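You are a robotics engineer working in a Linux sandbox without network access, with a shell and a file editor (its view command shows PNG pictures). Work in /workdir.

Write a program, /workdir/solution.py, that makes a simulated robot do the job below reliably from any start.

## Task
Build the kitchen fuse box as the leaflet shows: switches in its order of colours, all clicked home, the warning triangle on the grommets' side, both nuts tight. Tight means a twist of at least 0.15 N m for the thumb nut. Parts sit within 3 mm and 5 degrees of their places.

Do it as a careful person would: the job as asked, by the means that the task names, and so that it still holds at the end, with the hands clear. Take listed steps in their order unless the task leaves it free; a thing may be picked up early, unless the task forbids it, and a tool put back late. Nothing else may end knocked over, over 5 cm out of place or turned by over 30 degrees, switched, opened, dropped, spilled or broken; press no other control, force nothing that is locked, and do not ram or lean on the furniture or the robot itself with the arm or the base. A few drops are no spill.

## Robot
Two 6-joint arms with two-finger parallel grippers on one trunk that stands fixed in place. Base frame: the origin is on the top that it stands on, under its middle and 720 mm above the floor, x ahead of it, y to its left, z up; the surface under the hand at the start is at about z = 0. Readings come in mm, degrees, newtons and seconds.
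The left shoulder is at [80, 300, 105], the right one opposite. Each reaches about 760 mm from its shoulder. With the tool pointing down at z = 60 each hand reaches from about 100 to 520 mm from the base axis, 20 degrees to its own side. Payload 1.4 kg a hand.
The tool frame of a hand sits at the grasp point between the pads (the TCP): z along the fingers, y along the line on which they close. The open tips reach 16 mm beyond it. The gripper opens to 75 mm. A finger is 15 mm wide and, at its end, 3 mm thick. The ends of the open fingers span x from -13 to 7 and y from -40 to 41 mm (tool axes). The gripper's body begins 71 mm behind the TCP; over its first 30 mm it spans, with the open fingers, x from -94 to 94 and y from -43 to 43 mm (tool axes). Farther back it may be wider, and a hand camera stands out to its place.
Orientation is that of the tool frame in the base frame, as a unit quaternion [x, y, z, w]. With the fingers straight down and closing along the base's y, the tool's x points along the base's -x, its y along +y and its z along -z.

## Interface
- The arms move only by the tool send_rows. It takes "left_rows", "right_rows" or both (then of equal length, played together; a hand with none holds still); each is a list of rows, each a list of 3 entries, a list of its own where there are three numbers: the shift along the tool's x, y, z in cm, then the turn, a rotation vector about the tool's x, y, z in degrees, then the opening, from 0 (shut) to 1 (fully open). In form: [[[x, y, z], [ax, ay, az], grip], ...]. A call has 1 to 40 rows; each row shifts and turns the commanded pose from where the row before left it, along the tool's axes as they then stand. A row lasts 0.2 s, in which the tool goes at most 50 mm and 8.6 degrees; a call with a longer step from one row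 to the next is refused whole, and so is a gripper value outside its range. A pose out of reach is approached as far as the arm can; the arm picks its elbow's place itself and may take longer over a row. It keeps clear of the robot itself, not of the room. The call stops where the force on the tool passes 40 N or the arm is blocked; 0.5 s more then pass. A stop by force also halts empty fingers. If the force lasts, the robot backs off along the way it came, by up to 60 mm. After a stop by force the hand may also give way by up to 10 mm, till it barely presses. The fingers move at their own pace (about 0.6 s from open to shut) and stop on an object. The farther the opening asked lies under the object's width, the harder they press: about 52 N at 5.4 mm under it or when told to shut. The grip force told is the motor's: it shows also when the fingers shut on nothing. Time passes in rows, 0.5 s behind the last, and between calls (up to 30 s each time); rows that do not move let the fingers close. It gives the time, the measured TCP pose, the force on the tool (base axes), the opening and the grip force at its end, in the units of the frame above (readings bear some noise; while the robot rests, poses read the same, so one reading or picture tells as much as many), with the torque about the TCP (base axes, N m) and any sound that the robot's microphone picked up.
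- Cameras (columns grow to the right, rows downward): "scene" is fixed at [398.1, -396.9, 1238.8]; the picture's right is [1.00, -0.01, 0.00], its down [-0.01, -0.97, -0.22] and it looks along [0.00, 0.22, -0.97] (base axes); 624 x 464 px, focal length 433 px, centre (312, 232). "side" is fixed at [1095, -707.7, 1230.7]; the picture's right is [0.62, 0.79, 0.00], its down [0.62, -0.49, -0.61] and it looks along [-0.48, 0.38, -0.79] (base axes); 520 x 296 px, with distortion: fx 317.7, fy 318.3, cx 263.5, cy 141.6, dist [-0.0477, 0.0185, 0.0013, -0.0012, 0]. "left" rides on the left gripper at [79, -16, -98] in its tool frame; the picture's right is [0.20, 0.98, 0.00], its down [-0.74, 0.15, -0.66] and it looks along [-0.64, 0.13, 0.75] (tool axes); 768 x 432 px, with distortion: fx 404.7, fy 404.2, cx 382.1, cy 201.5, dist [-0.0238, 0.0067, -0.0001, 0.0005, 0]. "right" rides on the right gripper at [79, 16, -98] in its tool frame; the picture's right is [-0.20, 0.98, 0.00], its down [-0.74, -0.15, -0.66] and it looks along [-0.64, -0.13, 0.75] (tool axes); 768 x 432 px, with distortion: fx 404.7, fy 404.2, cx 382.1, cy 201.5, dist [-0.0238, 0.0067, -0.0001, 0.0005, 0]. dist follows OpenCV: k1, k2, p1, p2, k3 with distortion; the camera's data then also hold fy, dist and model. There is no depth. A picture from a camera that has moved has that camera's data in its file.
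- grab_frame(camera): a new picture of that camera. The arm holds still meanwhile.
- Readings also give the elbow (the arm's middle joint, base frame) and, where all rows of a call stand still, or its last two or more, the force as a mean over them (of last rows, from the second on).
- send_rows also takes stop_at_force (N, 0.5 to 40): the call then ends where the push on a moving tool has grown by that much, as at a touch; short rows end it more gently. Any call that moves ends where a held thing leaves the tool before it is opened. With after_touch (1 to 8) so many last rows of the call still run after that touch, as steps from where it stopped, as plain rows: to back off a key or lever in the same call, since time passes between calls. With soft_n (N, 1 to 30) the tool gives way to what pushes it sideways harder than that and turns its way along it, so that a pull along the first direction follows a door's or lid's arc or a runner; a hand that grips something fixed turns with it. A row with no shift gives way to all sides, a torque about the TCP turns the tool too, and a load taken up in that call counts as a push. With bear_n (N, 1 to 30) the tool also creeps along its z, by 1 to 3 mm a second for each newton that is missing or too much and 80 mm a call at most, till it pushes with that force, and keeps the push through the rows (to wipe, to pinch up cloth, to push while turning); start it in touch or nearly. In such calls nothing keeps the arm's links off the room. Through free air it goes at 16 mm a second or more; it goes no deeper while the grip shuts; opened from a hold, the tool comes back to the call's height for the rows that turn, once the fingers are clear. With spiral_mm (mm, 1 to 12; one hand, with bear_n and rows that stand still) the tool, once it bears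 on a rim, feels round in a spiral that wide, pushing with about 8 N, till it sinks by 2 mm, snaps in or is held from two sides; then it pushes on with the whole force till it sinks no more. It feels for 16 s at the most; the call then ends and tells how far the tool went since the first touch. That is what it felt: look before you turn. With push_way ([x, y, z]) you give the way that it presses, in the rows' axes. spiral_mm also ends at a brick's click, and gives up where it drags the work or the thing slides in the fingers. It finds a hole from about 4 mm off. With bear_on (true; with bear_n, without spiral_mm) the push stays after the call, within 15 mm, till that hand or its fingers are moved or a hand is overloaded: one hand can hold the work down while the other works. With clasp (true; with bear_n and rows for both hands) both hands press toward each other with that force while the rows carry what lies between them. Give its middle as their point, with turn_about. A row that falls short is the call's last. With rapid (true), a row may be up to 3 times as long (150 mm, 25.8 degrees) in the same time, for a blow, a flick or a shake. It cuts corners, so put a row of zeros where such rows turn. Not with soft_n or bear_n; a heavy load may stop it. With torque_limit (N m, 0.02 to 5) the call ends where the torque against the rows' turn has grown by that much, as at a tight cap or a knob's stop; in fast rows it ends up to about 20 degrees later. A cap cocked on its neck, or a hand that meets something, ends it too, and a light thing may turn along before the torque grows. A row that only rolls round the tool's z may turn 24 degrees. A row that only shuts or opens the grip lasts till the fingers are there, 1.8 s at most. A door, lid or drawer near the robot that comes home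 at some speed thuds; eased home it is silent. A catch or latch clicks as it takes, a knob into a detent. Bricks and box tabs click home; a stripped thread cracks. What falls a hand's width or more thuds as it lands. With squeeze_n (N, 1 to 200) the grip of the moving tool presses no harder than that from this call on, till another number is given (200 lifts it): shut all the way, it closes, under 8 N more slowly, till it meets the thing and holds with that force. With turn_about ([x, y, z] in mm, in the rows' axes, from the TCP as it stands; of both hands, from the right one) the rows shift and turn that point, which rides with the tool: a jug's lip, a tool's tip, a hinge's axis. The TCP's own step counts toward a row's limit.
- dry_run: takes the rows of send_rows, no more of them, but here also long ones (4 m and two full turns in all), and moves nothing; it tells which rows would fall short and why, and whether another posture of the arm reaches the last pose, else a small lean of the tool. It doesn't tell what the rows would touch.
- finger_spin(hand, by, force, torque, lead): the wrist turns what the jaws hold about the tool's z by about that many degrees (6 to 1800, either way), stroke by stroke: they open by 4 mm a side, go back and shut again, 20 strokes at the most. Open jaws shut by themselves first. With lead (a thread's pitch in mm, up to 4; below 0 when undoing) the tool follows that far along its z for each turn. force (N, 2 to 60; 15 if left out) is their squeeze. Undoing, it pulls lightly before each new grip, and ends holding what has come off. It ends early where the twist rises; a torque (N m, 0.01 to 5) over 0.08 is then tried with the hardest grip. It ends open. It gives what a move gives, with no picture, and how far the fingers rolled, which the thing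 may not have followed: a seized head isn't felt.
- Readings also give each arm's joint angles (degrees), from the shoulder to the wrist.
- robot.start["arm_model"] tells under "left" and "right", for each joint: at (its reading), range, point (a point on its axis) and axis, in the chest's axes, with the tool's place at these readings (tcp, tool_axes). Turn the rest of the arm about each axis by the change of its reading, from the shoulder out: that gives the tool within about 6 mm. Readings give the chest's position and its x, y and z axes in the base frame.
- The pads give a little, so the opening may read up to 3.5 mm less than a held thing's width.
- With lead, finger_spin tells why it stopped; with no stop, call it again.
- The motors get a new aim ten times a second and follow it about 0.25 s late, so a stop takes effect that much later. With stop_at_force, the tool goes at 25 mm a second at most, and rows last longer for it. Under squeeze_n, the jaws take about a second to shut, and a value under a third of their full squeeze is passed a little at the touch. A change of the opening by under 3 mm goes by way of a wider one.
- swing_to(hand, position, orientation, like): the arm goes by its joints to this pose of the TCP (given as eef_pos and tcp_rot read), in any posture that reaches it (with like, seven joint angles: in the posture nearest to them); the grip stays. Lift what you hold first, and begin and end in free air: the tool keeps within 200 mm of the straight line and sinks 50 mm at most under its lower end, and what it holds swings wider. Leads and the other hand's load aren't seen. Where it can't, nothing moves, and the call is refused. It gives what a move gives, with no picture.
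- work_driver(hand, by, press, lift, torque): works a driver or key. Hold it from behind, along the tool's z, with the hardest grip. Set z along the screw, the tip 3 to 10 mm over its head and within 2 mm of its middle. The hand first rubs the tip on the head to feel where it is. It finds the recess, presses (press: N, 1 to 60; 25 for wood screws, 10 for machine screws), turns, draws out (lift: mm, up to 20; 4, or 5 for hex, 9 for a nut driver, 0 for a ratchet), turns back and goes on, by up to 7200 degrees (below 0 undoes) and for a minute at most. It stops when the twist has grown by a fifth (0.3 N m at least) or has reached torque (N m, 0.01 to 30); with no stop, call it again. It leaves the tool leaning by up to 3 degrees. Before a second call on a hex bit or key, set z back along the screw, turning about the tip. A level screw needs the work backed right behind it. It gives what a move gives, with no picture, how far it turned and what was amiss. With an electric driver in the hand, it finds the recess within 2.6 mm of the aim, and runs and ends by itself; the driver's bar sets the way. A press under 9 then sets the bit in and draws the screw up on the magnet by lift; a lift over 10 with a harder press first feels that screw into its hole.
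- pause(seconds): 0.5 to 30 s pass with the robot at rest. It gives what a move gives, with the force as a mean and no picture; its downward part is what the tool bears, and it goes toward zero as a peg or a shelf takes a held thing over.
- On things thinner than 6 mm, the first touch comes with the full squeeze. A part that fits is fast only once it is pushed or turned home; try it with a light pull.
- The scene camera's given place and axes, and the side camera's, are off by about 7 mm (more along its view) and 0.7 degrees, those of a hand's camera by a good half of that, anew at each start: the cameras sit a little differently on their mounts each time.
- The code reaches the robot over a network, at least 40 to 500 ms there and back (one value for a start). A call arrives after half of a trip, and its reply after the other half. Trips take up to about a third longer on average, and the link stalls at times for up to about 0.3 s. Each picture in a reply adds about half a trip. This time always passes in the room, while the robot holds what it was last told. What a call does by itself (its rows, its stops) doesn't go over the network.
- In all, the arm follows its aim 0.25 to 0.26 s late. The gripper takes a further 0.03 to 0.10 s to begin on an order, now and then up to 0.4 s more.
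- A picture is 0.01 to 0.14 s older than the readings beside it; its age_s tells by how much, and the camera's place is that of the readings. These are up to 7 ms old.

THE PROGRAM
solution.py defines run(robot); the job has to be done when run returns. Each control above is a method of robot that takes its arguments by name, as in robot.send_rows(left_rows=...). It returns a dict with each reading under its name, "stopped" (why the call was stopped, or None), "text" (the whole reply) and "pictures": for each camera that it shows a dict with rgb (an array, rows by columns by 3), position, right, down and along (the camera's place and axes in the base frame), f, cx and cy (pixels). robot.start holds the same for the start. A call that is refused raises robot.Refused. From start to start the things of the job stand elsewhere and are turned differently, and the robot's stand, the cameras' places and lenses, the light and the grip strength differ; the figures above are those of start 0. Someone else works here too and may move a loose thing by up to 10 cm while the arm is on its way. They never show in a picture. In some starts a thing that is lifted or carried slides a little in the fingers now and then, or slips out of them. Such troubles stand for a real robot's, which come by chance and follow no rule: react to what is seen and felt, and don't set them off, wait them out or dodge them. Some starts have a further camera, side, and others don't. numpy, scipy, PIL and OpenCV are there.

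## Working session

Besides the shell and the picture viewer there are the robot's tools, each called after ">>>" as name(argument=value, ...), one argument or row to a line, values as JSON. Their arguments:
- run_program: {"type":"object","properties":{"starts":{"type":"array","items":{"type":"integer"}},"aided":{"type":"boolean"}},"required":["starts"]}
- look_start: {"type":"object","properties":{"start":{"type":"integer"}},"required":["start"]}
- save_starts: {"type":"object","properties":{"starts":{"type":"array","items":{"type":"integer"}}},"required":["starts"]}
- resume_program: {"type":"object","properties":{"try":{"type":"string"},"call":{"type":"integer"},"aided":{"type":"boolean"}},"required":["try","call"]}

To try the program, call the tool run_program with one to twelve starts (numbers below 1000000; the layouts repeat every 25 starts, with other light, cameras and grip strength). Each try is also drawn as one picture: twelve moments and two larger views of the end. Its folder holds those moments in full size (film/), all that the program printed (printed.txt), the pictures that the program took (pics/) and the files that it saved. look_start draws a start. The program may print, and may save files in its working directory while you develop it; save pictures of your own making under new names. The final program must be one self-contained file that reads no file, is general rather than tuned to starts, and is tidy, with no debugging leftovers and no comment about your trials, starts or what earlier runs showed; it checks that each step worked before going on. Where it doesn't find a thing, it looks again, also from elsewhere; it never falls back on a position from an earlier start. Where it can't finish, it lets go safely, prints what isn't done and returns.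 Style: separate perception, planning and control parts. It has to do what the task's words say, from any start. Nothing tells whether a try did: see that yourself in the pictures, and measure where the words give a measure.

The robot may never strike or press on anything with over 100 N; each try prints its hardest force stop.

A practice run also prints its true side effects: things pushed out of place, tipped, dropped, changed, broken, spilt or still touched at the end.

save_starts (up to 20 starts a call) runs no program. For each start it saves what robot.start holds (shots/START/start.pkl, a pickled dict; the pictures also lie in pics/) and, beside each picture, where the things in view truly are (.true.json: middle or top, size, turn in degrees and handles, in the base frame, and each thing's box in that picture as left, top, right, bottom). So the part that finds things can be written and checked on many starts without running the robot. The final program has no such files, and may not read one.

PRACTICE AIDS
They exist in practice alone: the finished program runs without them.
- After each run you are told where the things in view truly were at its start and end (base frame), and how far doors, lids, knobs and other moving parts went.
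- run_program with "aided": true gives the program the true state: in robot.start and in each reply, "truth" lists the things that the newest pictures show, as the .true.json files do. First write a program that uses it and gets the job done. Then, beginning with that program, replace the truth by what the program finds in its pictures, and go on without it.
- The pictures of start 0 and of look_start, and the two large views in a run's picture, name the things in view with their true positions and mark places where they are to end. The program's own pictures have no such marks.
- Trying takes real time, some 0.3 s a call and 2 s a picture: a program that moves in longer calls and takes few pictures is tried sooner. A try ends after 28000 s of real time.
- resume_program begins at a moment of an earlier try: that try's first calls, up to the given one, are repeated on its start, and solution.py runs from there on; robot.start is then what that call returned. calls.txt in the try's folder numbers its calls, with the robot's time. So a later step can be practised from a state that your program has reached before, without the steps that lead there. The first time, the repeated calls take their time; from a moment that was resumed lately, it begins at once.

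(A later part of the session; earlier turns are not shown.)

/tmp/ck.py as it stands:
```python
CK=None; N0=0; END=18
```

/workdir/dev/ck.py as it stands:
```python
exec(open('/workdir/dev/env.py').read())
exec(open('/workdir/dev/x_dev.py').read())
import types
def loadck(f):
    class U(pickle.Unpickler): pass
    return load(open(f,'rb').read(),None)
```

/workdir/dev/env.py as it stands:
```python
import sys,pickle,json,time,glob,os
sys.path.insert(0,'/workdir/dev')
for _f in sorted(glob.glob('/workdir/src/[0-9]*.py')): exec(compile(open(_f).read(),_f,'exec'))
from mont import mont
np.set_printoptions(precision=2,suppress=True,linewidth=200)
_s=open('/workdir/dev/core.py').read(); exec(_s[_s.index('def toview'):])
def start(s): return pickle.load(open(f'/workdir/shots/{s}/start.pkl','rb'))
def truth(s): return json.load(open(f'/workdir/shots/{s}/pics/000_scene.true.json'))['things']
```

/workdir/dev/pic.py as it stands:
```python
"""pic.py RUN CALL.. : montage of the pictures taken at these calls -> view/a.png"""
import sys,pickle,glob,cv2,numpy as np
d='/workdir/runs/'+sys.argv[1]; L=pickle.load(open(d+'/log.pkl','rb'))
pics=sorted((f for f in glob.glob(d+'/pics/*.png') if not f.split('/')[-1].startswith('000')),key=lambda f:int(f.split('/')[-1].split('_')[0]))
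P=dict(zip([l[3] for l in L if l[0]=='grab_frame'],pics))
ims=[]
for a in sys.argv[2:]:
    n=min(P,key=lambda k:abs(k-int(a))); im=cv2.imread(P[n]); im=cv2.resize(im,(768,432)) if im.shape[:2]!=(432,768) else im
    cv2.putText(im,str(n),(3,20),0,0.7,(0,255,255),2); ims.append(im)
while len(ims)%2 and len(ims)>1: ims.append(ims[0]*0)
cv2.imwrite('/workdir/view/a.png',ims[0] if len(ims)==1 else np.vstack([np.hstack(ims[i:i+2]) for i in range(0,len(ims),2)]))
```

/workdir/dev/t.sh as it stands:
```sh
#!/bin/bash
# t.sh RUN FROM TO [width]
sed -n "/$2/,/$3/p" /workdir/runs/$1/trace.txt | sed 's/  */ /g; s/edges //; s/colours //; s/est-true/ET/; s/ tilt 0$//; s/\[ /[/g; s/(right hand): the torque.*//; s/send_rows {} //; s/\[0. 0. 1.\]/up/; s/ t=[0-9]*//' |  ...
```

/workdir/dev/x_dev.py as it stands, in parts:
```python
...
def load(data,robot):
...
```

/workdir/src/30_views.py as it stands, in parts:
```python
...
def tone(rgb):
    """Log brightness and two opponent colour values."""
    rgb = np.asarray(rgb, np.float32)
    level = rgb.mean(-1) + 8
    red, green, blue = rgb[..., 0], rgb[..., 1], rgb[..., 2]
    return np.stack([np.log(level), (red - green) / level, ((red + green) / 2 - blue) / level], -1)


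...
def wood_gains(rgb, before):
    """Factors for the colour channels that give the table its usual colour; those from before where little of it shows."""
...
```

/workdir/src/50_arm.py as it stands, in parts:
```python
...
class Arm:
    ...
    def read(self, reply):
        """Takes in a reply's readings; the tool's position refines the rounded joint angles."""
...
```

View /workdir/view/a.png

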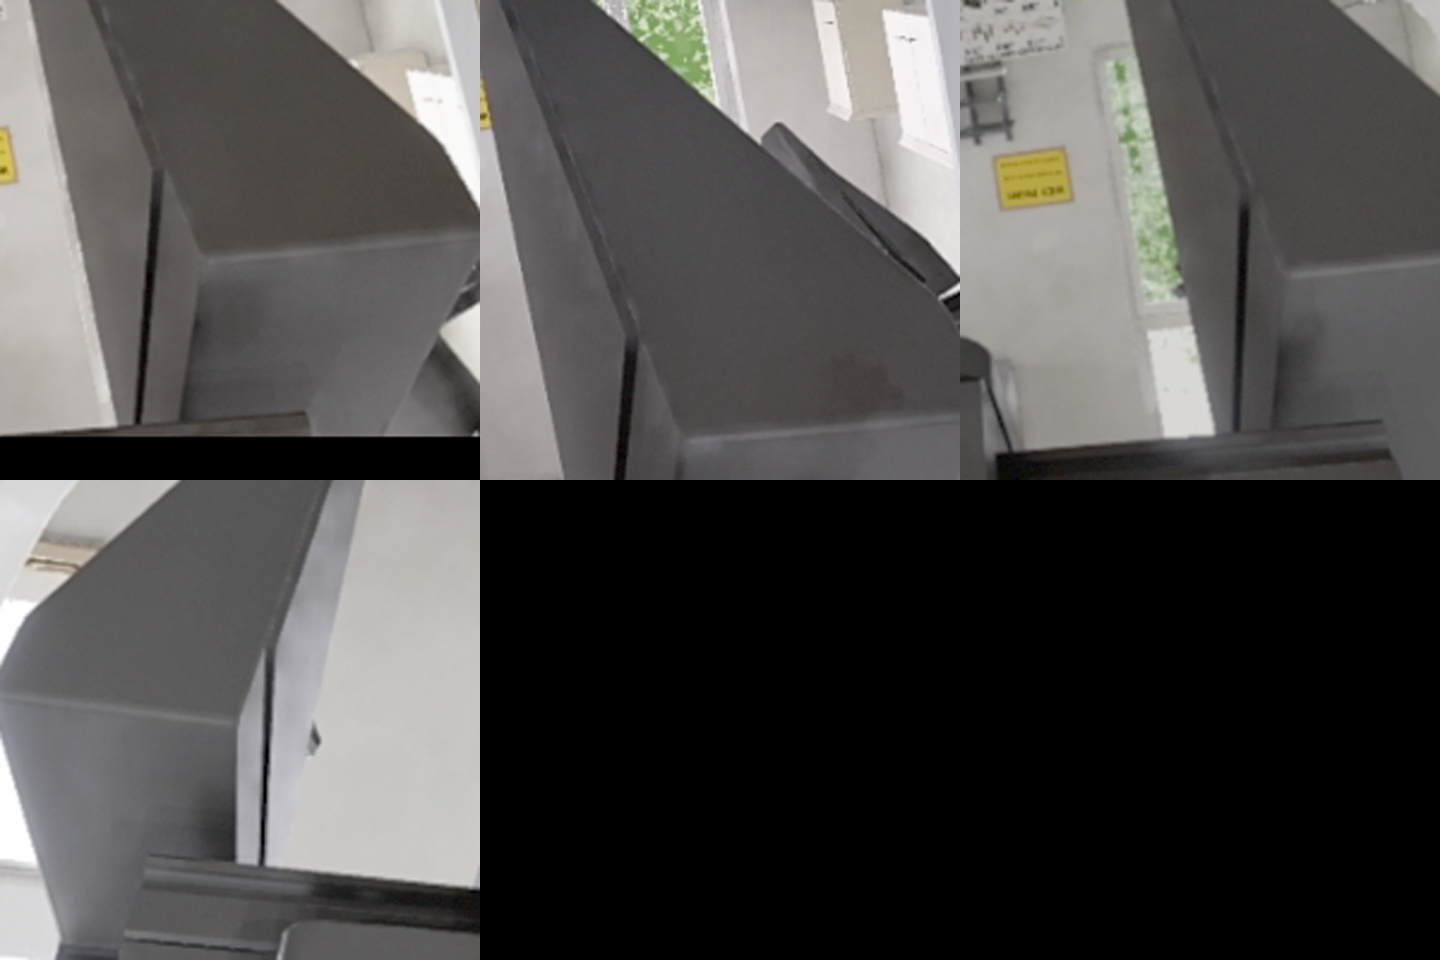

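```bash
cd /workdir; sed -n 1,175p src/30_views.py; cat /tmp/rp1.log /tmp/rp2.log
```

```text
# ======================================================================================================
# Perception: pictures and the evidence in them
# ======================================================================================================


def tone(rgb):
    """Log brightness and two opponent colour values."""
    rgb = np.asarray(rgb, np.float32)
    level = rgb.mean(-1) + 8
    red, green, blue = rgb[..., 0], rgb[..., 1], rgb[..., 2]
    return np.stack([np.log(level), (red - green) / level, ((red + green) / 2 - blue) / level], -1)


def leeway(tones):
    """How much more than usual the brightness of tones may vary: a strong colour is told by its hue."""
    return np.maximum(np.linalg.norm(tones[..., 1:], axis=-1) - 0.45, 0)


def colour_misfit(seen, expected):
    """Squared, normalised distance between tones, with room for shade."""
    strength = np.linalg.norm(expected[..., 1:], axis=-1)
    along = expected[..., 1:] / (strength[..., None] + 1e-6)
    change = seen[..., 1:] - expected[..., 1:]
    radial = (change * along).sum(-1)
    across = (change ** 2).sum(-1) - radial ** 2
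    light = seen[..., 0] - expected[..., 0]
    return ((radial / (0.08 + 0.22 * strength)) ** 2 + across / (0.07 + 0.08 * strength) ** 2
            + (light / (np.where(light < 0, 0.5, 0.35) + leeway(expected))) ** 2)


class View:
    """One picture with its lens, its camera's pose and its colours balanced."""

    def __init__(self, picture, gains=None):
        self.pose = frame([picture[k] for k in ('right', 'down', 'along')], picture['position'])
        self.focal = np.array([picture['f'], picture.get('fy', picture['f'])], float)
        self.centre = np.array([picture['cx'], picture['cy']], float)
        self.dist = np.array(picture.get('dist', [0] * 5), float)
        raw = np.asarray(picture['rgb'], np.float32)
        self.size = np.array(raw.shape[1::-1])
        self.gains = wood_gains(raw, gains)
        self.camera = None
        self.rgb = raw * self.gains.astype(np.float32)

    def pixels(self, points):
        """Pixel places of points given in the camera's frame."""
        depth = np.maximum(points[..., 2], 1.0)
        x, y = points[..., 0] / depth, points[..., 1] / depth
        k1, k2, p1, p2 = self.dist[:4]
        r2 = np.minimum(x * x + y * y, 3.0)
        radial = 1 + r2 * (k1 + k2 * r2)
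        bent = [x * radial + 2 * p1 * x * y + p2 * (r2 + 2 * x * x), y * radial + p1 * (r2 + 2 * y * y) + 2 * p2 * x * y]
        return np.stack(bent, -1) * self.focal + self.centre

    def project(self, points):
        return self.pixels(apply(inverse(self.pose), points))

    def rays(self, pixels):
        matrix = np.array([[self.focal[0], 0, self.centre[0]], [0, self.focal[1], self.centre[1]], [0, 0, 1]])
        flat = cv2.undistortPoints(np.array(pixels, float).reshape(-1, 1, 2), matrix, self.dist).reshape(-1, 2)
        return unit(np.c_[flat, np.ones(len(flat))]) @ self.pose[:3, :3].T

    def on_level(self, pixels, height):
        """Where the rays through the pixels meet a level plane."""
        rays = self.rays(pixels)
        return self.pose[:3, 3] + rays * (height - self.pose[2, 3]) / np.minimum(rays[:, 2:], -0.02)

    def inside(self, pixels, margin=2):
        return ((pixels >= margin) & (pixels <= self.size - 1 - margin)).all(-1)

    def sample(self, pixels):
        """Colours at an array of rows by columns of pixel places."""
        return cv2.remap(self.rgb, pixels.astype(np.float32), None, cv2.INTER_LINEAR, borderMode=cv2.BORDER_REPLICATE)

    def bareness(self):
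        """For each pixel, the distance to the nearest one that does not show the bare table."""
        tones = tone(cv2.blur(self.rgb, (2, 2)))
        rivals = np.max([likeness(tones, colour) for colour in (WHITE, GREY, SLATE, BRASS, YELLOW, ORANGE)], 0)
        return cv2.distanceTransform((likeness(tones, WOOD) > np.maximum(rivals, 0.2)).astype(np.uint8), cv2.DIST_L2, 3)


def wood_gains(rgb, before):
    """Factors for the colour channels that give the table its usual colour; those from before where little of it shows."""
    colours = cv2.blur(rgb, (5, 5))[::4, ::4].reshape(-1, 3)
    tones = tone(colours)
    wooden = (tones[:, 1] > 0.1) & (tones[:, 1] < 0.45) & (tones[:, 2] > 0.17) & (tones[:, 2] < 0.65) & (tones[:, 0] > 3.8)
    if wooden.sum() < (50 if before is None else 700):
        return np.ones(3) if before is None else before
    return np.array(WOOD) / np.median(colours[wooden], 0)


def cast(things, origin, rays):
    """Distance, colour, face normal and index of the thing that each ray meets; the table is index -1."""
    depth = np.where(rays[:, 2] < -1e-3, -(origin[2] + 8) / np.minimum(rays[:, 2], -1e-3), 1e5)
    colour = np.tile(np.array(WOOD, float), (len(rays), 1))
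    normal = np.tile([0.0, 0.0, 1.0], (len(rays), 1))
    owner = np.full(len(rays), -1)
    for index, thing in enumerate(things):
        offset = thing.middle - origin
        which = np.flatnonzero(offset @ offset - np.maximum(rays @ offset, 0) ** 2 < thing.shape.radius ** 2)
        if not len(which):
            continue
        reach, face = thing.shape.cast(apply(inverse(thing.pose), origin), rays[which] @ thing.pose[:3, :3])
        hit = reach < depth[which]
        which, face = which[hit], face[hit]
        depth[which], colour[which], owner[which] = reach[hit], thing.shape.colours[face], index
        normal[which] = thing.shape.normals[face] @ thing.pose[:3, :3].T
    return depth, colour, normal, owner


def upper_points(thing):
    """Some points on the upper half of a thing."""
    points = apply(thing.pose, thing.shape.skin)
    points = points[points[:, 2] >= np.median(points[:, 2])]
    return points[::len(points) // 40 + 1]


def in_sight(lens, camera, screens, points):
    """Which of the points a camera at a pose would see."""
    local = apply(inverse(camera), points)
    seen = (local[:, 2] > 40) & lens.inside(lens.pixels(local), 12)
    if seen.any():
        offsets = points[seen] - camera[:3, 3]
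        seen[seen] = cast(screens, camera[:3, 3], unit(offsets))[0] > np.linalg.norm(offsets, axis=1) - 2
    return seen


def shaded(colour, normal):
    return colour * ([0.78, 0.75, 0.72] + np.abs(normal[:, 2:]) * [0.22, 0.25, 0.28])


class Outline:
    """The visible edge points of a thing, and how well the picture fits each at offsets across the edge."""

    def __init__(self, view, thing, others, reach, limit=450):
        origin = view.pose[:3, 3]
        points, directions, first, second, smooth = thing.shape.edges
        toward = apply(inverse(thing.pose), origin) - points
        facing = np.array([(first * toward).sum(1) > 0, (second * toward).sum(1) > 0])
        keep = np.where(smooth, facing[0] != facing[1], facing.any(0))
        placed = apply(thing.pose, points)
        directions = directions @ thing.pose[:3, :3].T
        rays = unit(placed - origin)
        sideways = np.cross(rays, directions)
        keep &= view.inside(view.project(placed), 4) & (rays @ view.pose[:3, 2] > 0.3)
        keep &= np.linalg.norm(sideways, axis=1) > 0.25
        index = np.flatnonzero(keep)
        if len(index) > 2 * limit:
            index = index[np.linspace(0, len(index) - 1, 2 * limit).astype(int)]
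        rays, sideways = rays[index], unit(sideways[index]) / view.focal[0]
        distance = np.linalg.norm(placed[index] - origin, axis=1)
        fan = np.concatenate([unit(rays + k * sideways) for k in (0, -1.3, 1.3, -3.5, 3.5)])
        depth, colour, normal, owner = (a.reshape(5, len(index), *a.shape[1:]) for a in cast([thing] + others, origin, fan))
        jump = np.abs(depth[1] - depth[2]) > 5 * distance / view.focal[0] + 4
        contrast = np.abs(colour[1] - colour[2]).max(1) > 15
        crease = (normal[1] * normal[2]).sum(1) < 0.8
        covered = ((owner > 0) & (depth < distance - 8)).any(0)
        keep = (depth[0] > distance - 0.4) & ~covered & (jump | contrast | crease) & (owner[1:3] == 0).any(0)
        self.index = index[keep]
        self.points = points[self.index]
        self.weight = np.where(contrast, 1.0, 0.4)[keep]
        self.sides = [tone(shaded(colour[k][keep], normal[k][keep])) for k in (1, 2)]
        self.pixels = view.project(placed[self.index])
        tangent = unit(view.project(placed[self.index] + 0.1 * directions[self.index]) - self.pixels)
        self.normals = np.c_[-tangent[:, 1], tangent[:, 0]]
        beside = view.project(origin + 100 * (rays + sideways)[keep]) - self.pixels
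        self.normals *= np.sign((self.normals * beside).sum(1))[:, None]
        self.reach = int(reach)
        if len(self.index):
            self._measure(view, tangent)

    def __len__(self):
        return len(self.index)
```

```bash
cd /workdir; cat > /tmp/g.py <<'E'
exec(open('/workdir/dev/ck.py').read())
d='runs/029_start20'
L=pickle.load(open(d+'/log.pkl','rb'))
pics=sorted((f for f in glob.glob(d+'/pics/*.png') if not f.split('/')[-1].startswith('000')),key=lambda f:int(f.split('/')[-1].split('_')[0]))
P=dict(zip([l[3] for l in L if l[0]=='grab_frame'],pics))
for n,f in P.items():
    if 150<n<620 and 'right' in f:
        rgb=cv2.imread(f)[:,:,::-1].astype(np.float32)
        colours = cv2.blur(rgb, (5, 5))[::4, ::4].reshape(-1, 3); tones = tone(colours)
        wooden = (tones[:, 1] > 0.1) & (tones[:, 1] < 0.45) & (tones[:, 2] > 0.17) & (tones[:, 2] < 0.65) & (tones[:, 0] > 3.8)
        print(n,wooden.sum(),wood_gains(rgb,np.zeros(3)),'body',rgb[405:430,330:380].mean((0,1)).round(),'mean',rgb.mean((0,1)).round())
E
python /tmp/g.py
```

```text
248 5474 [1.57 1.43 1.43] body [51. 54. 57.] mean [123. 116.  97.]
251 4924 [1.63 1.5  1.53] body [24. 23. 21.] mean [105. 100.  85.]
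258 705 [1.73 1.62 1.78] body [48. 51. 52.] mean [94. 96. 92.]
260 801 [1.53 1.45 1.68] body [51. 54. 55.] mean [ 98. 100.  95.]
265 3790 [1.62 1.48 1.46] body [37. 37. 35.] mean [107. 104.  92.]
426 5267 [1.61 1.47 1.46] body [37. 40. 41.] mean [113. 108.  93.]
429 4211 [1.47 1.35 1.33] body [36. 37. 36.] mean [119. 114.  98.]
437 631 [0. 0. 0.] body [51. 53. 54.] mean [97. 99. 95.]
439 744 [1.41 1.33 1.58] body [57. 60. 61.] mean [109. 111. 106.]
444 4464 [1.52 1.38 1.38] body [38. 38. 37.] mean [114. 109.  95.]
576 4812 [1.89 1.74 1.77] body [30. 32. 33.] mean [109. 107.  96.]
579 6558 [1.93 1.78 1.82] body [44. 47. 48.] mean [103. 100.  89.]
591 4338 [1.57 1.43 1.44] body [29. 31. 31.] mean [113. 110.  97.]
594 7283 [1.83 1.69 1.72] body [49. 53. 54.] mean [106. 103.  90.]
603 5031 [1.67 1.54 1.55] body [25. 27. 26.] mean [105. 101.  87.]
606 6457 [1.86 1.7  1.72] body [43. 46. 48.] mean [97. 94. 82.]
614 231 [0. 0. 0.] body [24. 24. 23.] mean [116. 122. 121.]
616 248 [0. 0. 0.] body [25. 26. 26.] mean [115. 121. 120.]
```

```bash
cd /workdir; dev/t.sh 029_start20 "seat 4 " "seat 6 " 150 | cut -c1-150
```

```text
[479] === seat 4 red main switch wall 2449 robot 1012
 [479] take black leakage switch [423. 530. 40.] left slant 11 width 45 at [2.19 -0. 74.29]
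 [483] fit black leakage switch 0.75 of 338, 0.92 [1.11 -1.43 -0.41 0.34 -0.16 0.19] ET [0.7 -7.2 -1.1] yaw 0.2
 [483] ADD green breaker [305. 488. 40.] up 1.16 ET [1.5 -7.7 -1.2] yaw -0.4
 [486] fit black leakage switch 0.83 of 286, 0.95 [-1.44 0.7 0.05 -0.05 0.09 -0.28] ET [3. -7.7 -1.2] yaw 0.0
 settled 0.86 [486] off F [-1.9, -0.5, 0.3] w 58.1 
 settled 0.40 [488] off F [-0.2, -0.8, -0.8] w 58.1 
 [489] width 44.6
 [489] set down at [140. 480. 0.] up
 [493] fit black leakage switch 0.77 of 268, 0.95 [0.02 -0.32 0.19 0.12 -0.37 0.09] ET [2.3 -6.9 0.2] yaw -0.2
 settled 0.53 [494] off F [-0.5, -1.3, -1.4] w 44.6 
 push 3 [496] off F [0.4, -0.6, 3.2] w 44.6 
 [499] take red main switch [605. 589. 40.] left slant 45 width 35.4 at [0. 8.13 48.13]
 [502] fit red main switch 0.59 of 374, 0.82 [-0.03 -0.55 -0.66 0.23 -0.18 0.19] ET [2.8 -8.9 -1.4] yaw 0.4
 [505] fit red main switch 0.59 of 168, 0.85 [0.8 0.34 1.36 0.39 -0.06 -0.02] ET [2.6 -8.5 -1.2] yaw 0.4
 settled 0.28 [506] off F [-1.9, -1.0, -1.1] w 48.6 
 settled 1.49 [511] off F [0.6, 0.3, 0.7] w 48.6 
 [512] width 35.2
 [512] set down at [290. 0. 0.] up
 [516] fit red main switch 0.59 of 178, 0.77 [0.08 -0.49 0.98 -0.4 0.1 -0.06] ET [-1.3 -6.8 0.6] yaw -0.1 tilt 1
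 settled 0.99 [518] off F [-0.4, -0.5, -0.8] w 35.2 
 push 3 [520] off F [1.3, -0.5, 2.5] w 35.2 
 [523] take red main switch [289. -0. 40.] left slant 11 width 45 at [2.19 -0. 74.29]
 [526] fit red main switch 0.63 of 358, 0.89 [0.64 -0.62 0.72 0.11 -0.18 -0.14] ET [-1.9 -7.8 -1.2] yaw -0.3
 [529] fit red main switch 0.71 of 285, 0.90 [0.03 0.44 0.11 -0.04 -0.11 0.09] ET [-2.2 -7.8 -1.2] yaw -0.2
 [529] fit thumb nut 0.16 of 43, 0.27 [-0.78 -1.2 -1.76 -0. -0.02 -0.55] BAD 
 [529] fit thumb nut 0.33 of 52, 0.37 [-0.18 0.6 -1.15 0.03 0.05 -0.21] BAD 
 settled 0.73 [529] off F [0.4, -0.3, -0.2] w 57.4 
 settled 0.41 [532] off F [0.2, -0.7, 0.2] w 57.4 
 [533] width 44.7
 [533] insert
 [538] fit red main switch 0.61 of 270, 0.92 [-0.06 -0.93 0.34 -0.47 -0.22 -0.11] ET [0.1 -6.5 0.3] yaw -0.6
 [540] fit red main switch 0.62 of 270, 0.93 [0.65 0.05 -0.09 0.1 -0.59 0.15] ET [0.3 -7. 0.2] yaw 0.3 tilt 1
 settled 0.80 [543] off [0.4 -0.39 8.84 0.28 -0.22 0.36] F [0.4, 1.1, -2.7] w 44.7 
 push 4 [545] off [-0.04 0.4 0.7 -0.13 -0.01 0.29] F [0.6, 0.1, 2.9] w 44.7 
 [546] None snap ["left joints allow a turn about the tool's z of: [240.0, -10.0]", 'heard: snap']
 push 8 [546] off [0.33 -0.49 -0.47 -0.31 0.02 0.17] F [-1.0, 1.6, 4.9] w 44.7 snap
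 [549] SEATED red main switch True [0.43 -0.64 -0.24 -0.3 -0.1 0.25]
 [552] fit red main switch 0.54 of 414, 0.85 [0.33 0.15 -0.2 -0.06 -0.4 0.11] ET [0.3 -7.3 0.6] yaw -0.0
 [552] MISS red main switch True True [0.33 0.14 -0.14 -0.36 -0.5 0.36]
[552] === seat 5 surge protector base wall 2744 robot 1185
 [552] take surge protector base [17. 455. 8.] left slant 90 width 45.4 at [11.5 -0. 56.8]
 [555] fit surge protector base 0.52 of 188, 0.99 [1.42 0.23 2.75 0.17 0.16 0.12] ET [2.1 -4.4 -0.5] yaw -49.6 tilt 90
 [558] fit surge protector base 0.70 of 77, 1.00 [-0.19 -0.13 0.06 -0.21 -0. -0.07] ET [2.1 -4.4 -0.5] yaw -29.0 tilt 90
 settled 0.85 [558] off F [-1.2, 1.3, -0.2] w 58.5 snap
 settled 0.68 [559] off F [0.9, -2.7, -0.5] w 58.5 snap
 [560] width 44.1
 [560] set down at [240. -51.5 8.7] [1. 0. 0.]
 [565] fit surge protector base 0.80 of 97, 1.00 [-0.27 -0.11 0. 0.24 0.27 -0.26] ET [-1.6 -7.4 -0.8] yaw 11.4 tilt 90
 settled 0.62 [566] off F [-1.3, 3.3, -1.1] w 44.1 snap
 push 3 [568] off F [-3.2, 6.1, -0.8] w 44.1 snap
 [573] take surge protector base [239. -80. 9.] right slant 45 width 45.4 at [11.8 -0. 65.63]
 [576] fit surge protector base 0.53 of 203, 0.96 [0.15 -1.02 -1.48 0.15 -0.13 -0.04] ET [-2.2 -7. -0.3] yaw -1.7 tilt 90
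 [579] fit surge protector base 0.62 of 176, 0.90 [-0.4 -0.36 -0.93 -0.03 -0.06 0.09] ET [-2.6 -6.9 -0.4] yaw -41.0 tilt 90
 settled 0.44 [579] off F [0.1, 1.3, -0.6] w 57.9 
 settled 9.58 [584] off F [-2.8, -8.1, 20.1] w 57.9 
Trying again, as the fingers missed the surge protector base.
 [588] take surge protector base [239. -80. 8.] right slant 45 width 45.4 at [11.8 -0. 65.63]
 [591] fit surge protector base 0.68 of 207, 0.99 [0.19 0.26 -1.96 0.09 0.52 -0.28] ET [-3.2 -6.1 -0.4] yaw -45.1 tilt 90
 [591] fit thumb nut 0.38 of 89, 0.43 [0.75 3.19 1.08 -0.04 -0.02 -2.29] BAD 
 [594] fit surge protector base 0.63 of 169, 0.87 [-0.41 -0.98 -0.34 0.2 -0.18 0.14] ET [-3.4 -6.9 -0.8] yaw -72.2 tilt 90
 settled 0.74 [595] off F [-0.3, -0.3, -0.4] w 58.2 
 [598] stopped in row 3 (right hand): the force on the tool passed its limit at 40 N (the readings are from after the stop); the commanded pose is now
Trying again, as stopped in row 3 (right hand): the force on the tool passed its limit at 40 N (the readings are from after the stop); the commanded p
 [600] take surge protector base [240. -80. 8.] right slant 55 width 45.4 at [11.92 -0. 64.1 ]
 [603] fit surge protector base 0.75 of 193, 0.99 [1.33 1.18 -2.28 -0.52 0.52 -0.22] ET [-3.1 -6.4 -0.6] yaw -49.8 tilt 90
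 [606] fit surge protector base 0.44 of 119, 0.91 [0.07 -1.26 1.46 0.43 -0.25 0.17] ET [-2.1 -7.9 -0.8] yaw -55.1 tilt 90
 settled 0.36 [607] off F [-1.5, 0.3, 0.4] w 58.2 
 settled 0.81 [608] off F [0.9, 0.2, -0.7] w 58.2 
 [609] width 43.9
 [609] insert
 [614] fit surge protector base 0.48 of 132, 0.87 [0.51 0.26 -0.21 0.09 -0.61 0.08] ET [0.3 -6.4 0.5] yaw -1.2 tilt 2
 [616] fit surge protector base 0.47 of 131, 0.90 [0. 0.01 -0.03 -0.04 -0.17 -0.01] ET [0.5 -6.1 1.3] yaw -1.3
Trying again, as the surge protector base has slid too far in the fingers.
 [617] set down at [240. -40. 0.] up
 [621] fit surge protector base 0.70 of 123, 0.96 [2.43 -0.41 -9.84 -0.31 -4.97 -0.48] ET [-1.2 -6.1 -9.7] yaw -1.6
 settled 0.18 [623] off F [-0.2, -1.4, -0.7] w 43.9 
 push 3 [625] off F [0.1, 1.9, 1.7] w 43.9 
 [630] take surge protector base [238. -45. 28.] left slant 0 width 45.4 at [2.5 0. 65.5]
 [634] fit surge protector base 0.70 of 290, 0.89 [-0.1 0.94 0.3 -0.01 -0.03 0.82] ET [-2.3 -7.7 -0.5] yaw -0.0
 [634] fit thumb nut 0.39 of 90, 0.40 [2.68 -2.64 -0.24 -0. 0.01 0.8 ] BAD 
 [634] FORGET thumb nut [126. -236. 9.] 0.68
 [637] fit box 0.48 of 16, 0.79 [-0.25 -0.99 -0.29 -0.2 0.01 0.01] BAD 
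 [637] fit surge protector base 0.74 of 224, 0.88 [0.93 0.44 0.25 0.14 -0.32 0.01] ET [-2.9 -7.8 -0.5] yaw -0.0
 [637] fit thumb nut 0.28 of 90, 0.34 [5.98 1.46 1.93 -0.02 0.01 -0.89] BAD 
 [637] FORGET thumb nut [232. -307. 9.] 0.74
 settled 0.45 [638] off F [0.1, 0.5, -0.1] w 58.0 snap
 settled 0.34 [639] off F [-0.6, -0.5, -0.3] w 58.0 snap
 [640] width 43.8
 [640] insert
 [644] fit surge protector base 0.81 of 167, 0.90 [-0.28 0.64 0.11 0.32 0.27 0.05] ET [-0.3 -8.1 1. ] yaw -0.4 tilt 2
 [646] fit surge protector base 0.76 of 103, 0.87 [0.3 -0.13 -0.01 -0.2 -0.37 -0.12] ET [-0.5 -8. 1. ] yaw -0.7 tilt 1
 settled 0.87 [648] off [0.36 -0.01 8.48 -0. -0.61 -0.06] F [0.5, 0.1, -0.6] w 43.8 snap
 push 4 [650] off [1.13 -0. 0.8 -0.07 -0.3 -0.02] F [-0.1, 0.2, 2.5] w 43.8 
 [651] None snap ["left joints allow a turn about the tool's z of: [60.0, -190.0]", 'heard: snap', 'stops so far: 1, the hardest at 40 N']
 push 8 [651] off [1.75 0.1 -0.5 -0.17 -0.43 0.01] F [0.6, 0.1, 7.5] w 43.8 snap
 [654] SEATED surge protector base True [1.21 0.32 -0.16 -0.06 -0.24 -0.06]
 [657] fit surge protector base 0.58 of 216, 0.89 [0.12 0.08 -0.49 -0.25 -0.1 -0.16] ET [-0.1 -7.1 0.1] yaw -0.6
 [657] MISS surge protector base True True [0.13 0.06 -0.33 -0.31 -0.34 -0.22]
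[657] === seat 6 black leakage switch wall 3145 robot 1403
```

```bash
cd /workdir; python - <<'E'
import pickle,numpy as np
from scipy.spatial.transform import Rotation as R
np.set_printoptions(precision=2,suppress=True)
L={e[3]:e for e in pickle.load(open('runs/029_start20/log.pkl','rb'))}
for s,ns in (('right',(579,580,581,582,583,584,596,597,598,608)),('left',(293,301,365,372))):
  for n in ns:
    o=L[n][2]; 
    if s+'_eef_pos' not in o: continue
    Rm=R.from_quat(o[s+'_tcp_rot']).as_matrix(); F=Rm.T@o[s+'_contact_force']; M=Rm.T@o[s+'_moment']
    print(n,o[s+'_eef_pos'],'up in tool',Rm[2],'F',F,'M',M,'line point',np.cross(F,M)/(F@F)*1000)
E
dev/t.sh 029_start20 "seat 9 " "seat 10 " 150 | head -60; cat /tmp/rp?.log
```

```text
580 [245.4, -111.6, 27.9] up in tool [ 0.69  0.05 -0.72] F [  8.46  -2.65 -23.71] M [ 0.38 -3.13  0.16] line point [-116.43  -16.2   -39.74]
581 [244.7, -111.7, 25.6] up in tool [ 0.69  0.04 -0.72] F [  8.4  -10.77 -19.2 ] M [-1.26 -2.59  0.5 ] line point [-99.28  36.03 -63.63]
582 [245.6, -110.8, 27.9] up in tool [ 0.69  0.05 -0.72] F [  7.16  -7.21 -19.33] M [-0.6  -2.54  0.34] line point [-107.98   19.2   -47.17]
583 [246.1, -110.6, 28.2] up in tool [ 0.69  0.05 -0.72] F [  6.37   2.54 -20.95] M [ 0.67 -2.5   0.09] line point [-107.13  -29.84  -36.18]
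584 [246.5, -110.4, 28.2] up in tool [ 0.69  0.05 -0.72] F [  8.32  -2.03 -20.1 ] M [-0.26 -2.57  0.35] line point [-109.88    4.67  -45.96]
596 [240.2, -109.4, 28.2] up in tool [ 0.7   0.03 -0.72] F [ 10.37  -9.71 -22.72] M [-1.54 -2.87  0.52] line point [-98.06  41.06 -62.29]
597 [238.8, -109.3, 26.6] up in tool [ 0.7   0.04 -0.72] F [  9.11 -11.42 -19.2 ] M [-1.38 -2.4   0.45] line point [-88.19  38.35 -64.66]
598 [241.4, -108.3, 29.2] up in tool [ 0.7   0.05 -0.71] F [ 4.4  -2.39 -5.11] M [-0.59 -1.04  0.1 ] line point [-108.29   50.81 -116.83]
608 [238.7, -103.3, 20.4] up in tool [ 0.57  0.03 -0.82] F [-0.29  0.89  0.69] M [ 0.01 -0.01  0.02] line point [17.69 10.11 -5.52]
293 [200.1, 181.0, 50.9] up in tool [ 0.04 -0.04 -1.  ] F [ 2.03 -0.54 -5.61] M [-0.16 -0.5   0.05] line point [-78.47  21.27 -30.48]
301 [200.7, 181.0, 50.8] up in tool [ 0.04 -0.04 -1.  ] F [ 0.79 -0.42 -6.66] M [-0.21 -0.76  0.05] line point [-112.73   29.93  -15.28]
365 [200.3, 181.0, 52.4] up in tool [ 0.05 -0.04 -1.  ] F [ 1.71 -1.88 -6.05] M [-0.22 -0.57  0.05] line point [-82.54  29.02 -32.36]
372 [199.8, 181.3, 51.6] up in tool [ 0.05 -0.04 -1.  ] F [ 4.35 -1.78 -7.23] M [-0.3  -0.82  0.14] line point [-83.21  21.52 -55.28]
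[764] === seat 9 yellow breaker wall 3658 robot 1644
 [764] take yellow breaker [304. 553. 40.] left slant 11 width 45 at [2.19 -0. 74.29]
 [768] fit yellow breaker 0.63 of 303, 0.88 [0.38 -0.54 -0.23 -0.07 -0.18 0.1 ] ET [1.7 -7.8 -1. ] yaw 0.1
 [771] fit yellow breaker 0.79 of 227, 0.95 [-0.91 -0.48 -0.35 -0.13 0.14 -0. ] ET [1.6 -7.4 -1.1] yaw 0.1
 settled 0.26 [772] off F [0.0, -0.3, -1.1] w 58.3 snap
 settled 0.23 [773] off F [-0.1, -0.6, 0.4] w 58.3 snap
 [774] width 44.2
 [774] set down at [140. 480. 0.] up
 [778] fit yellow breaker 0.69 of 218, 0.91 [-0.82 -0.27 -3.7 -0.02 0.76 0.01] ET [2. -6.6 -0.2] yaw -0.1
 settled 0.73 [779] off F [-0.5, -0.3, -1.6] w 44.2 snap
 push 3 [781] off F [-0.5, 0.7, 3.2] w 44.2 snap
 [784] take yellow breaker [139. 478. 40.] left slant 0 width 45 at [2.5 0. 74.5]
 [788] fit yellow breaker 0.59 of 293, 0.81 [0.37 -2.16 -0.96 -0.42 0.25 0.02] ET [2.5 -4.6 -1.3] yaw 0.0
 [791] fit yellow breaker 0.61 of 243, 0.85 [1.04 1.62 0.29 0.42 -0.36 0.05] ET [1.7 -5.8 -1.3] yaw 0.1
 settled 0.24 [792] off F [-0.1, -1.1, -0.6] w 58.4 snap
 settled 0.44 [793] off F [-0.9, -0.5, -0.6] w 58.4 snap
 [794] width 44.1
 [794] insert
 [796] stopped in row 16 (left hand): the held thing left the tool; the commanded pose is now the measured one None ["left joints allow a turn about t
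Trying again, as stopped in row 16 (left hand): the held thing left the tool; the commanded pose is now the measured one.
 [798] FORGET yellow breaker [229. 420. 128.] 1.39
 [798] survey 20 ['yellow breaker']
 [799] target [303. 520. 15.]
 [802] target [162. 460. 15.]
 [805] target [18. 181. 15.]
 [808] target [-51. -76. 15.]
 [811] target [513. -247. 15.]
 [816] target [555. -17. 15.]
 [819] fit fuse box cover 0.15 of 297, 0.86 [0.52 1.21 -0.79 0.2 -0.1 -0.22] BAD ET [-8.5 -8.2 0.2] yaw 0.7
 [819] target [214. -259. 15.]
 [822] target [218. -407. 15.]
 [825] target [-12. -318. 15.]
 [828] target [17. -406. 15.]
 [831] target [168. -93. 15.]
 [834] target [58. 55. 15.]
 [837] fit fuse box cover 0.19 of 280, 0.85 [0.14 -0.59 0.78 -0.06 0.05 0.06] BAD ET [-8.5 -8.2 0.3] yaw 0.7
 [837] target [293. 398. 15.]
 [842] target [544. 502. 15.]
 [845] target [440. 620. 15.]
 [848] target [-60. 695. 15.]
 [851] target [-72. 334. 15.]
 [854] target [245. 315. 15.]
 [857] fit fuse box cover 0.21 of 461, 0.85 [-0.39 -0.1 -0.77 0.01 -0.06 0.04] BAD ET [-8.5 -8.2 0.3] yaw 0.7
 [857] target [557. -118. 15.]
 [860] target [556. -422. 15.]
 [865] surveyed, missing ['yellow breaker'] wall 4012 robot 1871
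Trying again, as the yellow breaker is not to be found.
 [865] survey 20 ['yellow breaker']
 [866] target [156. 473. 15.]
 [871] target [32. 153. 15.]
 [874] target [-51. -76. 15.]
 [877] target [-18. -363. 15.]
 [882] target [238. -257. 15.]
 [885] fit thumb nut 0.81 of 19, 0.80 [2.17 -1.02 0.18 -0.18 -0.41 -0.29] BAD 
 [885] target [274. -407. 15.]
 [888] target [546. -14. 15.]
 [891] target [554. -227. 15.]
 [894] target [131. 389. 15.]
 [899] target [-26. 305. 15.]
 [902] target [69. 625. 15.]
```

```bash
cd /workdir; dev/t.sh 029_start20 "\[932" "seat 10 " 130 | grep -v target | head -24;  dev/t.sh 029_start20 "seat 11 " "Trying again, as the green breaker is not to" 130 | grep -v target | head -60; python dev/pic.py 029_start20 802 840 1072 1078
```

```text
[1068] === seat 11 green breaker wall 4616 robot 2298
 [1068] take green breaker [306. 489. 40.] left slant 0 width 45 at [2.5 -0. 74.5]
 [1072] fit green breaker 0.62 of 247, 0.85 [1.02 -0.84 -0.4 -0.12 -0.23 0.14] ET [1. -7.8 -1.1] yaw -0.3
 [1072] ADD comb holder [228. 416. 6.] up 0.90 
 [1075] fit green breaker 0.75 of 234, 0.94 [-0.09 -0.02 -0.29 0. 0.06 -0.2 ] ET [1. -7.9 -1.1] yaw -0.5
 settled 0.32 [1076] off F [-1.3, 1.1, -1.3] w 58.4 snap
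 settled 0.68 [1077] off F [-0.3, 0.1, 0.1] w 58.4 snap
 [1078] width 44.2
 [1078] set down at [240. 400. 0.] up
 [1082] fit green breaker 0.74 of 198, 0.93 [-0.63 -0.09 0.39 0.09 0.31 0.22] ET [0.5 -7.8 -0.7] yaw 0.1
 settled 0.81 [1083] off F [1.5, -1.9, 0.9] w 44.2 snap
 push 3 [1085] off F [2.2, 0.7, 14.3] w 44.2 snap
 [1088] take green breaker [237. 397. 40.] left slant 11 width 45 at [0.31 0. 74.29]
 [1092] fit green breaker 0.18 of 231, 0.47 [4.89 7.22 0.45 0.05 0.15 -4.4 ] BAD ET [-5.6 -8.8 -8.2] yaw -0.3 tilt 11
Trying again, as the green breaker is not seen where it was.
 [1092] take green breaker [237. 397. 40.] left slant 11 width 45 at [0.31 0. 79.29]
 [1095] fit green breaker 0.42 of 291, 0.53 [0.59 4.62 0.03 -0.02 1.33 -0.4 ] ET [-0.8 -8.6 -8.2] yaw -0.7 tilt 11
 [1095] FORGET green breaker [242. 397. 40.] 1.14
 [1095] FORGET comb holder [229. 427. 6.] 1.01
 [1095] ADD green breaker [255. 406. 40.] up 1.10 ET [11.9 -0.4 -8.2] yaw -1.3 tilt 11
Trying again, as the green breaker is not seen where it was.
 [1095] take green breaker [256. 406. 40.] left slant 0 width 45 at [-0. 0. 74.5]
 [1098] fit green breaker 0.18 of 288, 0.63 [3.05 -11.84 -1.02 -0.27 -0.1 -2.01] BAD ET [13.1 0.3 -8.3] yaw -0.6 tilt 11
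Trying again, as the green breaker is not seen where it was.
 [1098] take green breaker [256. 406. 40.] left slant 0 width 45 at [2.5 0. 74.5]
 [1101] fit green breaker 0.31 of 243, 0.85 [-5.32 -7.88 0.24 0.05 0.18 -6.4 ] ET [4. 0.9 -8.2] yaw -7.0 tilt 11
 [1104] fit green breaker 0.24 of 237, 0.66 [8.89 -6.53 2.34 -0.39 0.38 10.83] BAD ET [4.1 0.9 -8.2] yaw -7.0 tilt 11
 [1104] FORGET green breaker [247. 407. 40.] 0.70
Trying again, as the green breaker is not seen where it was.
 [1104] survey 20 ['green breaker']
 [1109] fit busbar comb 0.30 of 121, 0.62 [-0.17 -0.22 -0.46 -0.04 0.25 -0.02] BAD ET [-0.4 -6.8 0.2] yaw 0.0 tilt 90
 [1112] ADD green breaker [260. 411. 40.] up 0.89 ET [4.7 -1.9 -7.2] yaw -4.7 tilt 10
 [1115] fit green breaker 0.12 of 126, 0.60 [0.69 0.98 -0.07 0.13 -0.02 -0.38] BAD ET [5.3 -2.1 -7.3] yaw -4.9 tilt 10
 [1172] surveyed, missing ['comb holder'] wall 5006 robot 2561
 [1174] take green breaker [260. 399. 40.] left slant 33 width 45 at [-3.76 0. 77.64]
 [1177] fit green breaker 0.20 of 278, 0.67 [-5.64 0.43 -0.4 -0.02 0.08 -4.52] BAD ET [4.6 -13.7 -7.1] yaw 8.4 tilt 10
 [1177] FORGET green breaker [260. 399. 40.] 0.73
Trying again, as the green breaker is not seen where it was.
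 [1177] survey 20 ['green breaker']
 [1184] ADD green breaker [261. 405. 40.] up 0.94 ET [5.9 -7.6 -7.3] yaw 1.6 tilt 10
 [1227] fit green breaker 0.20 of 94, 0.98 [-2.27 -1.01 1.21 -0.2 0.18 0.22] BAD ET [6.3 -10.6 -7.2] yaw 6.0 tilt 10
 [1230] fit green breaker 0.24 of 279, 0.79 [-6.97 -0.64 1.22 -0.26 -0.35 -8.82] BAD ET [6.2 -10.6 -7.2] yaw 6.0 tilt 10
 [1230] FORGET green breaker [261. 402. 40.] 0.94
 [1230] ADD green breaker [255. 410. 40.] up 0.94 ET [0.4 -2.7 -7.2] yaw -9.6 tilt 10
 [1244] surveyed, missing ['comb holder'] wall 5250 robot 2718
 [1246] take green breaker [254. 411. 40.] left slant 0 width 45 at [-0. 0. 79.5]
 [1249] fit green breaker 0.30 of 291, 0.67 [0.95 1.17 -0.77 -0.16 0.08 4.06] ET [0.4 -2.6 -7.3] yaw -6.5 tilt 10
 [1252] fit green breaker 0.21 of 235, 0.61 [9.27 -2.67 0.38 0.01 0.04 10.68] BAD ET [0.4 -2.6 -7.3] yaw -6.5 tilt 10
 [1252] FORGET green breaker [255. 410. 40.] 0.74
Trying again, as the green breaker is not seen where it was.
 [1252] survey 20 ['green breaker']
 [1282] surveyed, missing ['green breaker', 'comb holder'] wall 6475 robot 2966
Trying again, as the green breaker is not to be found.
```

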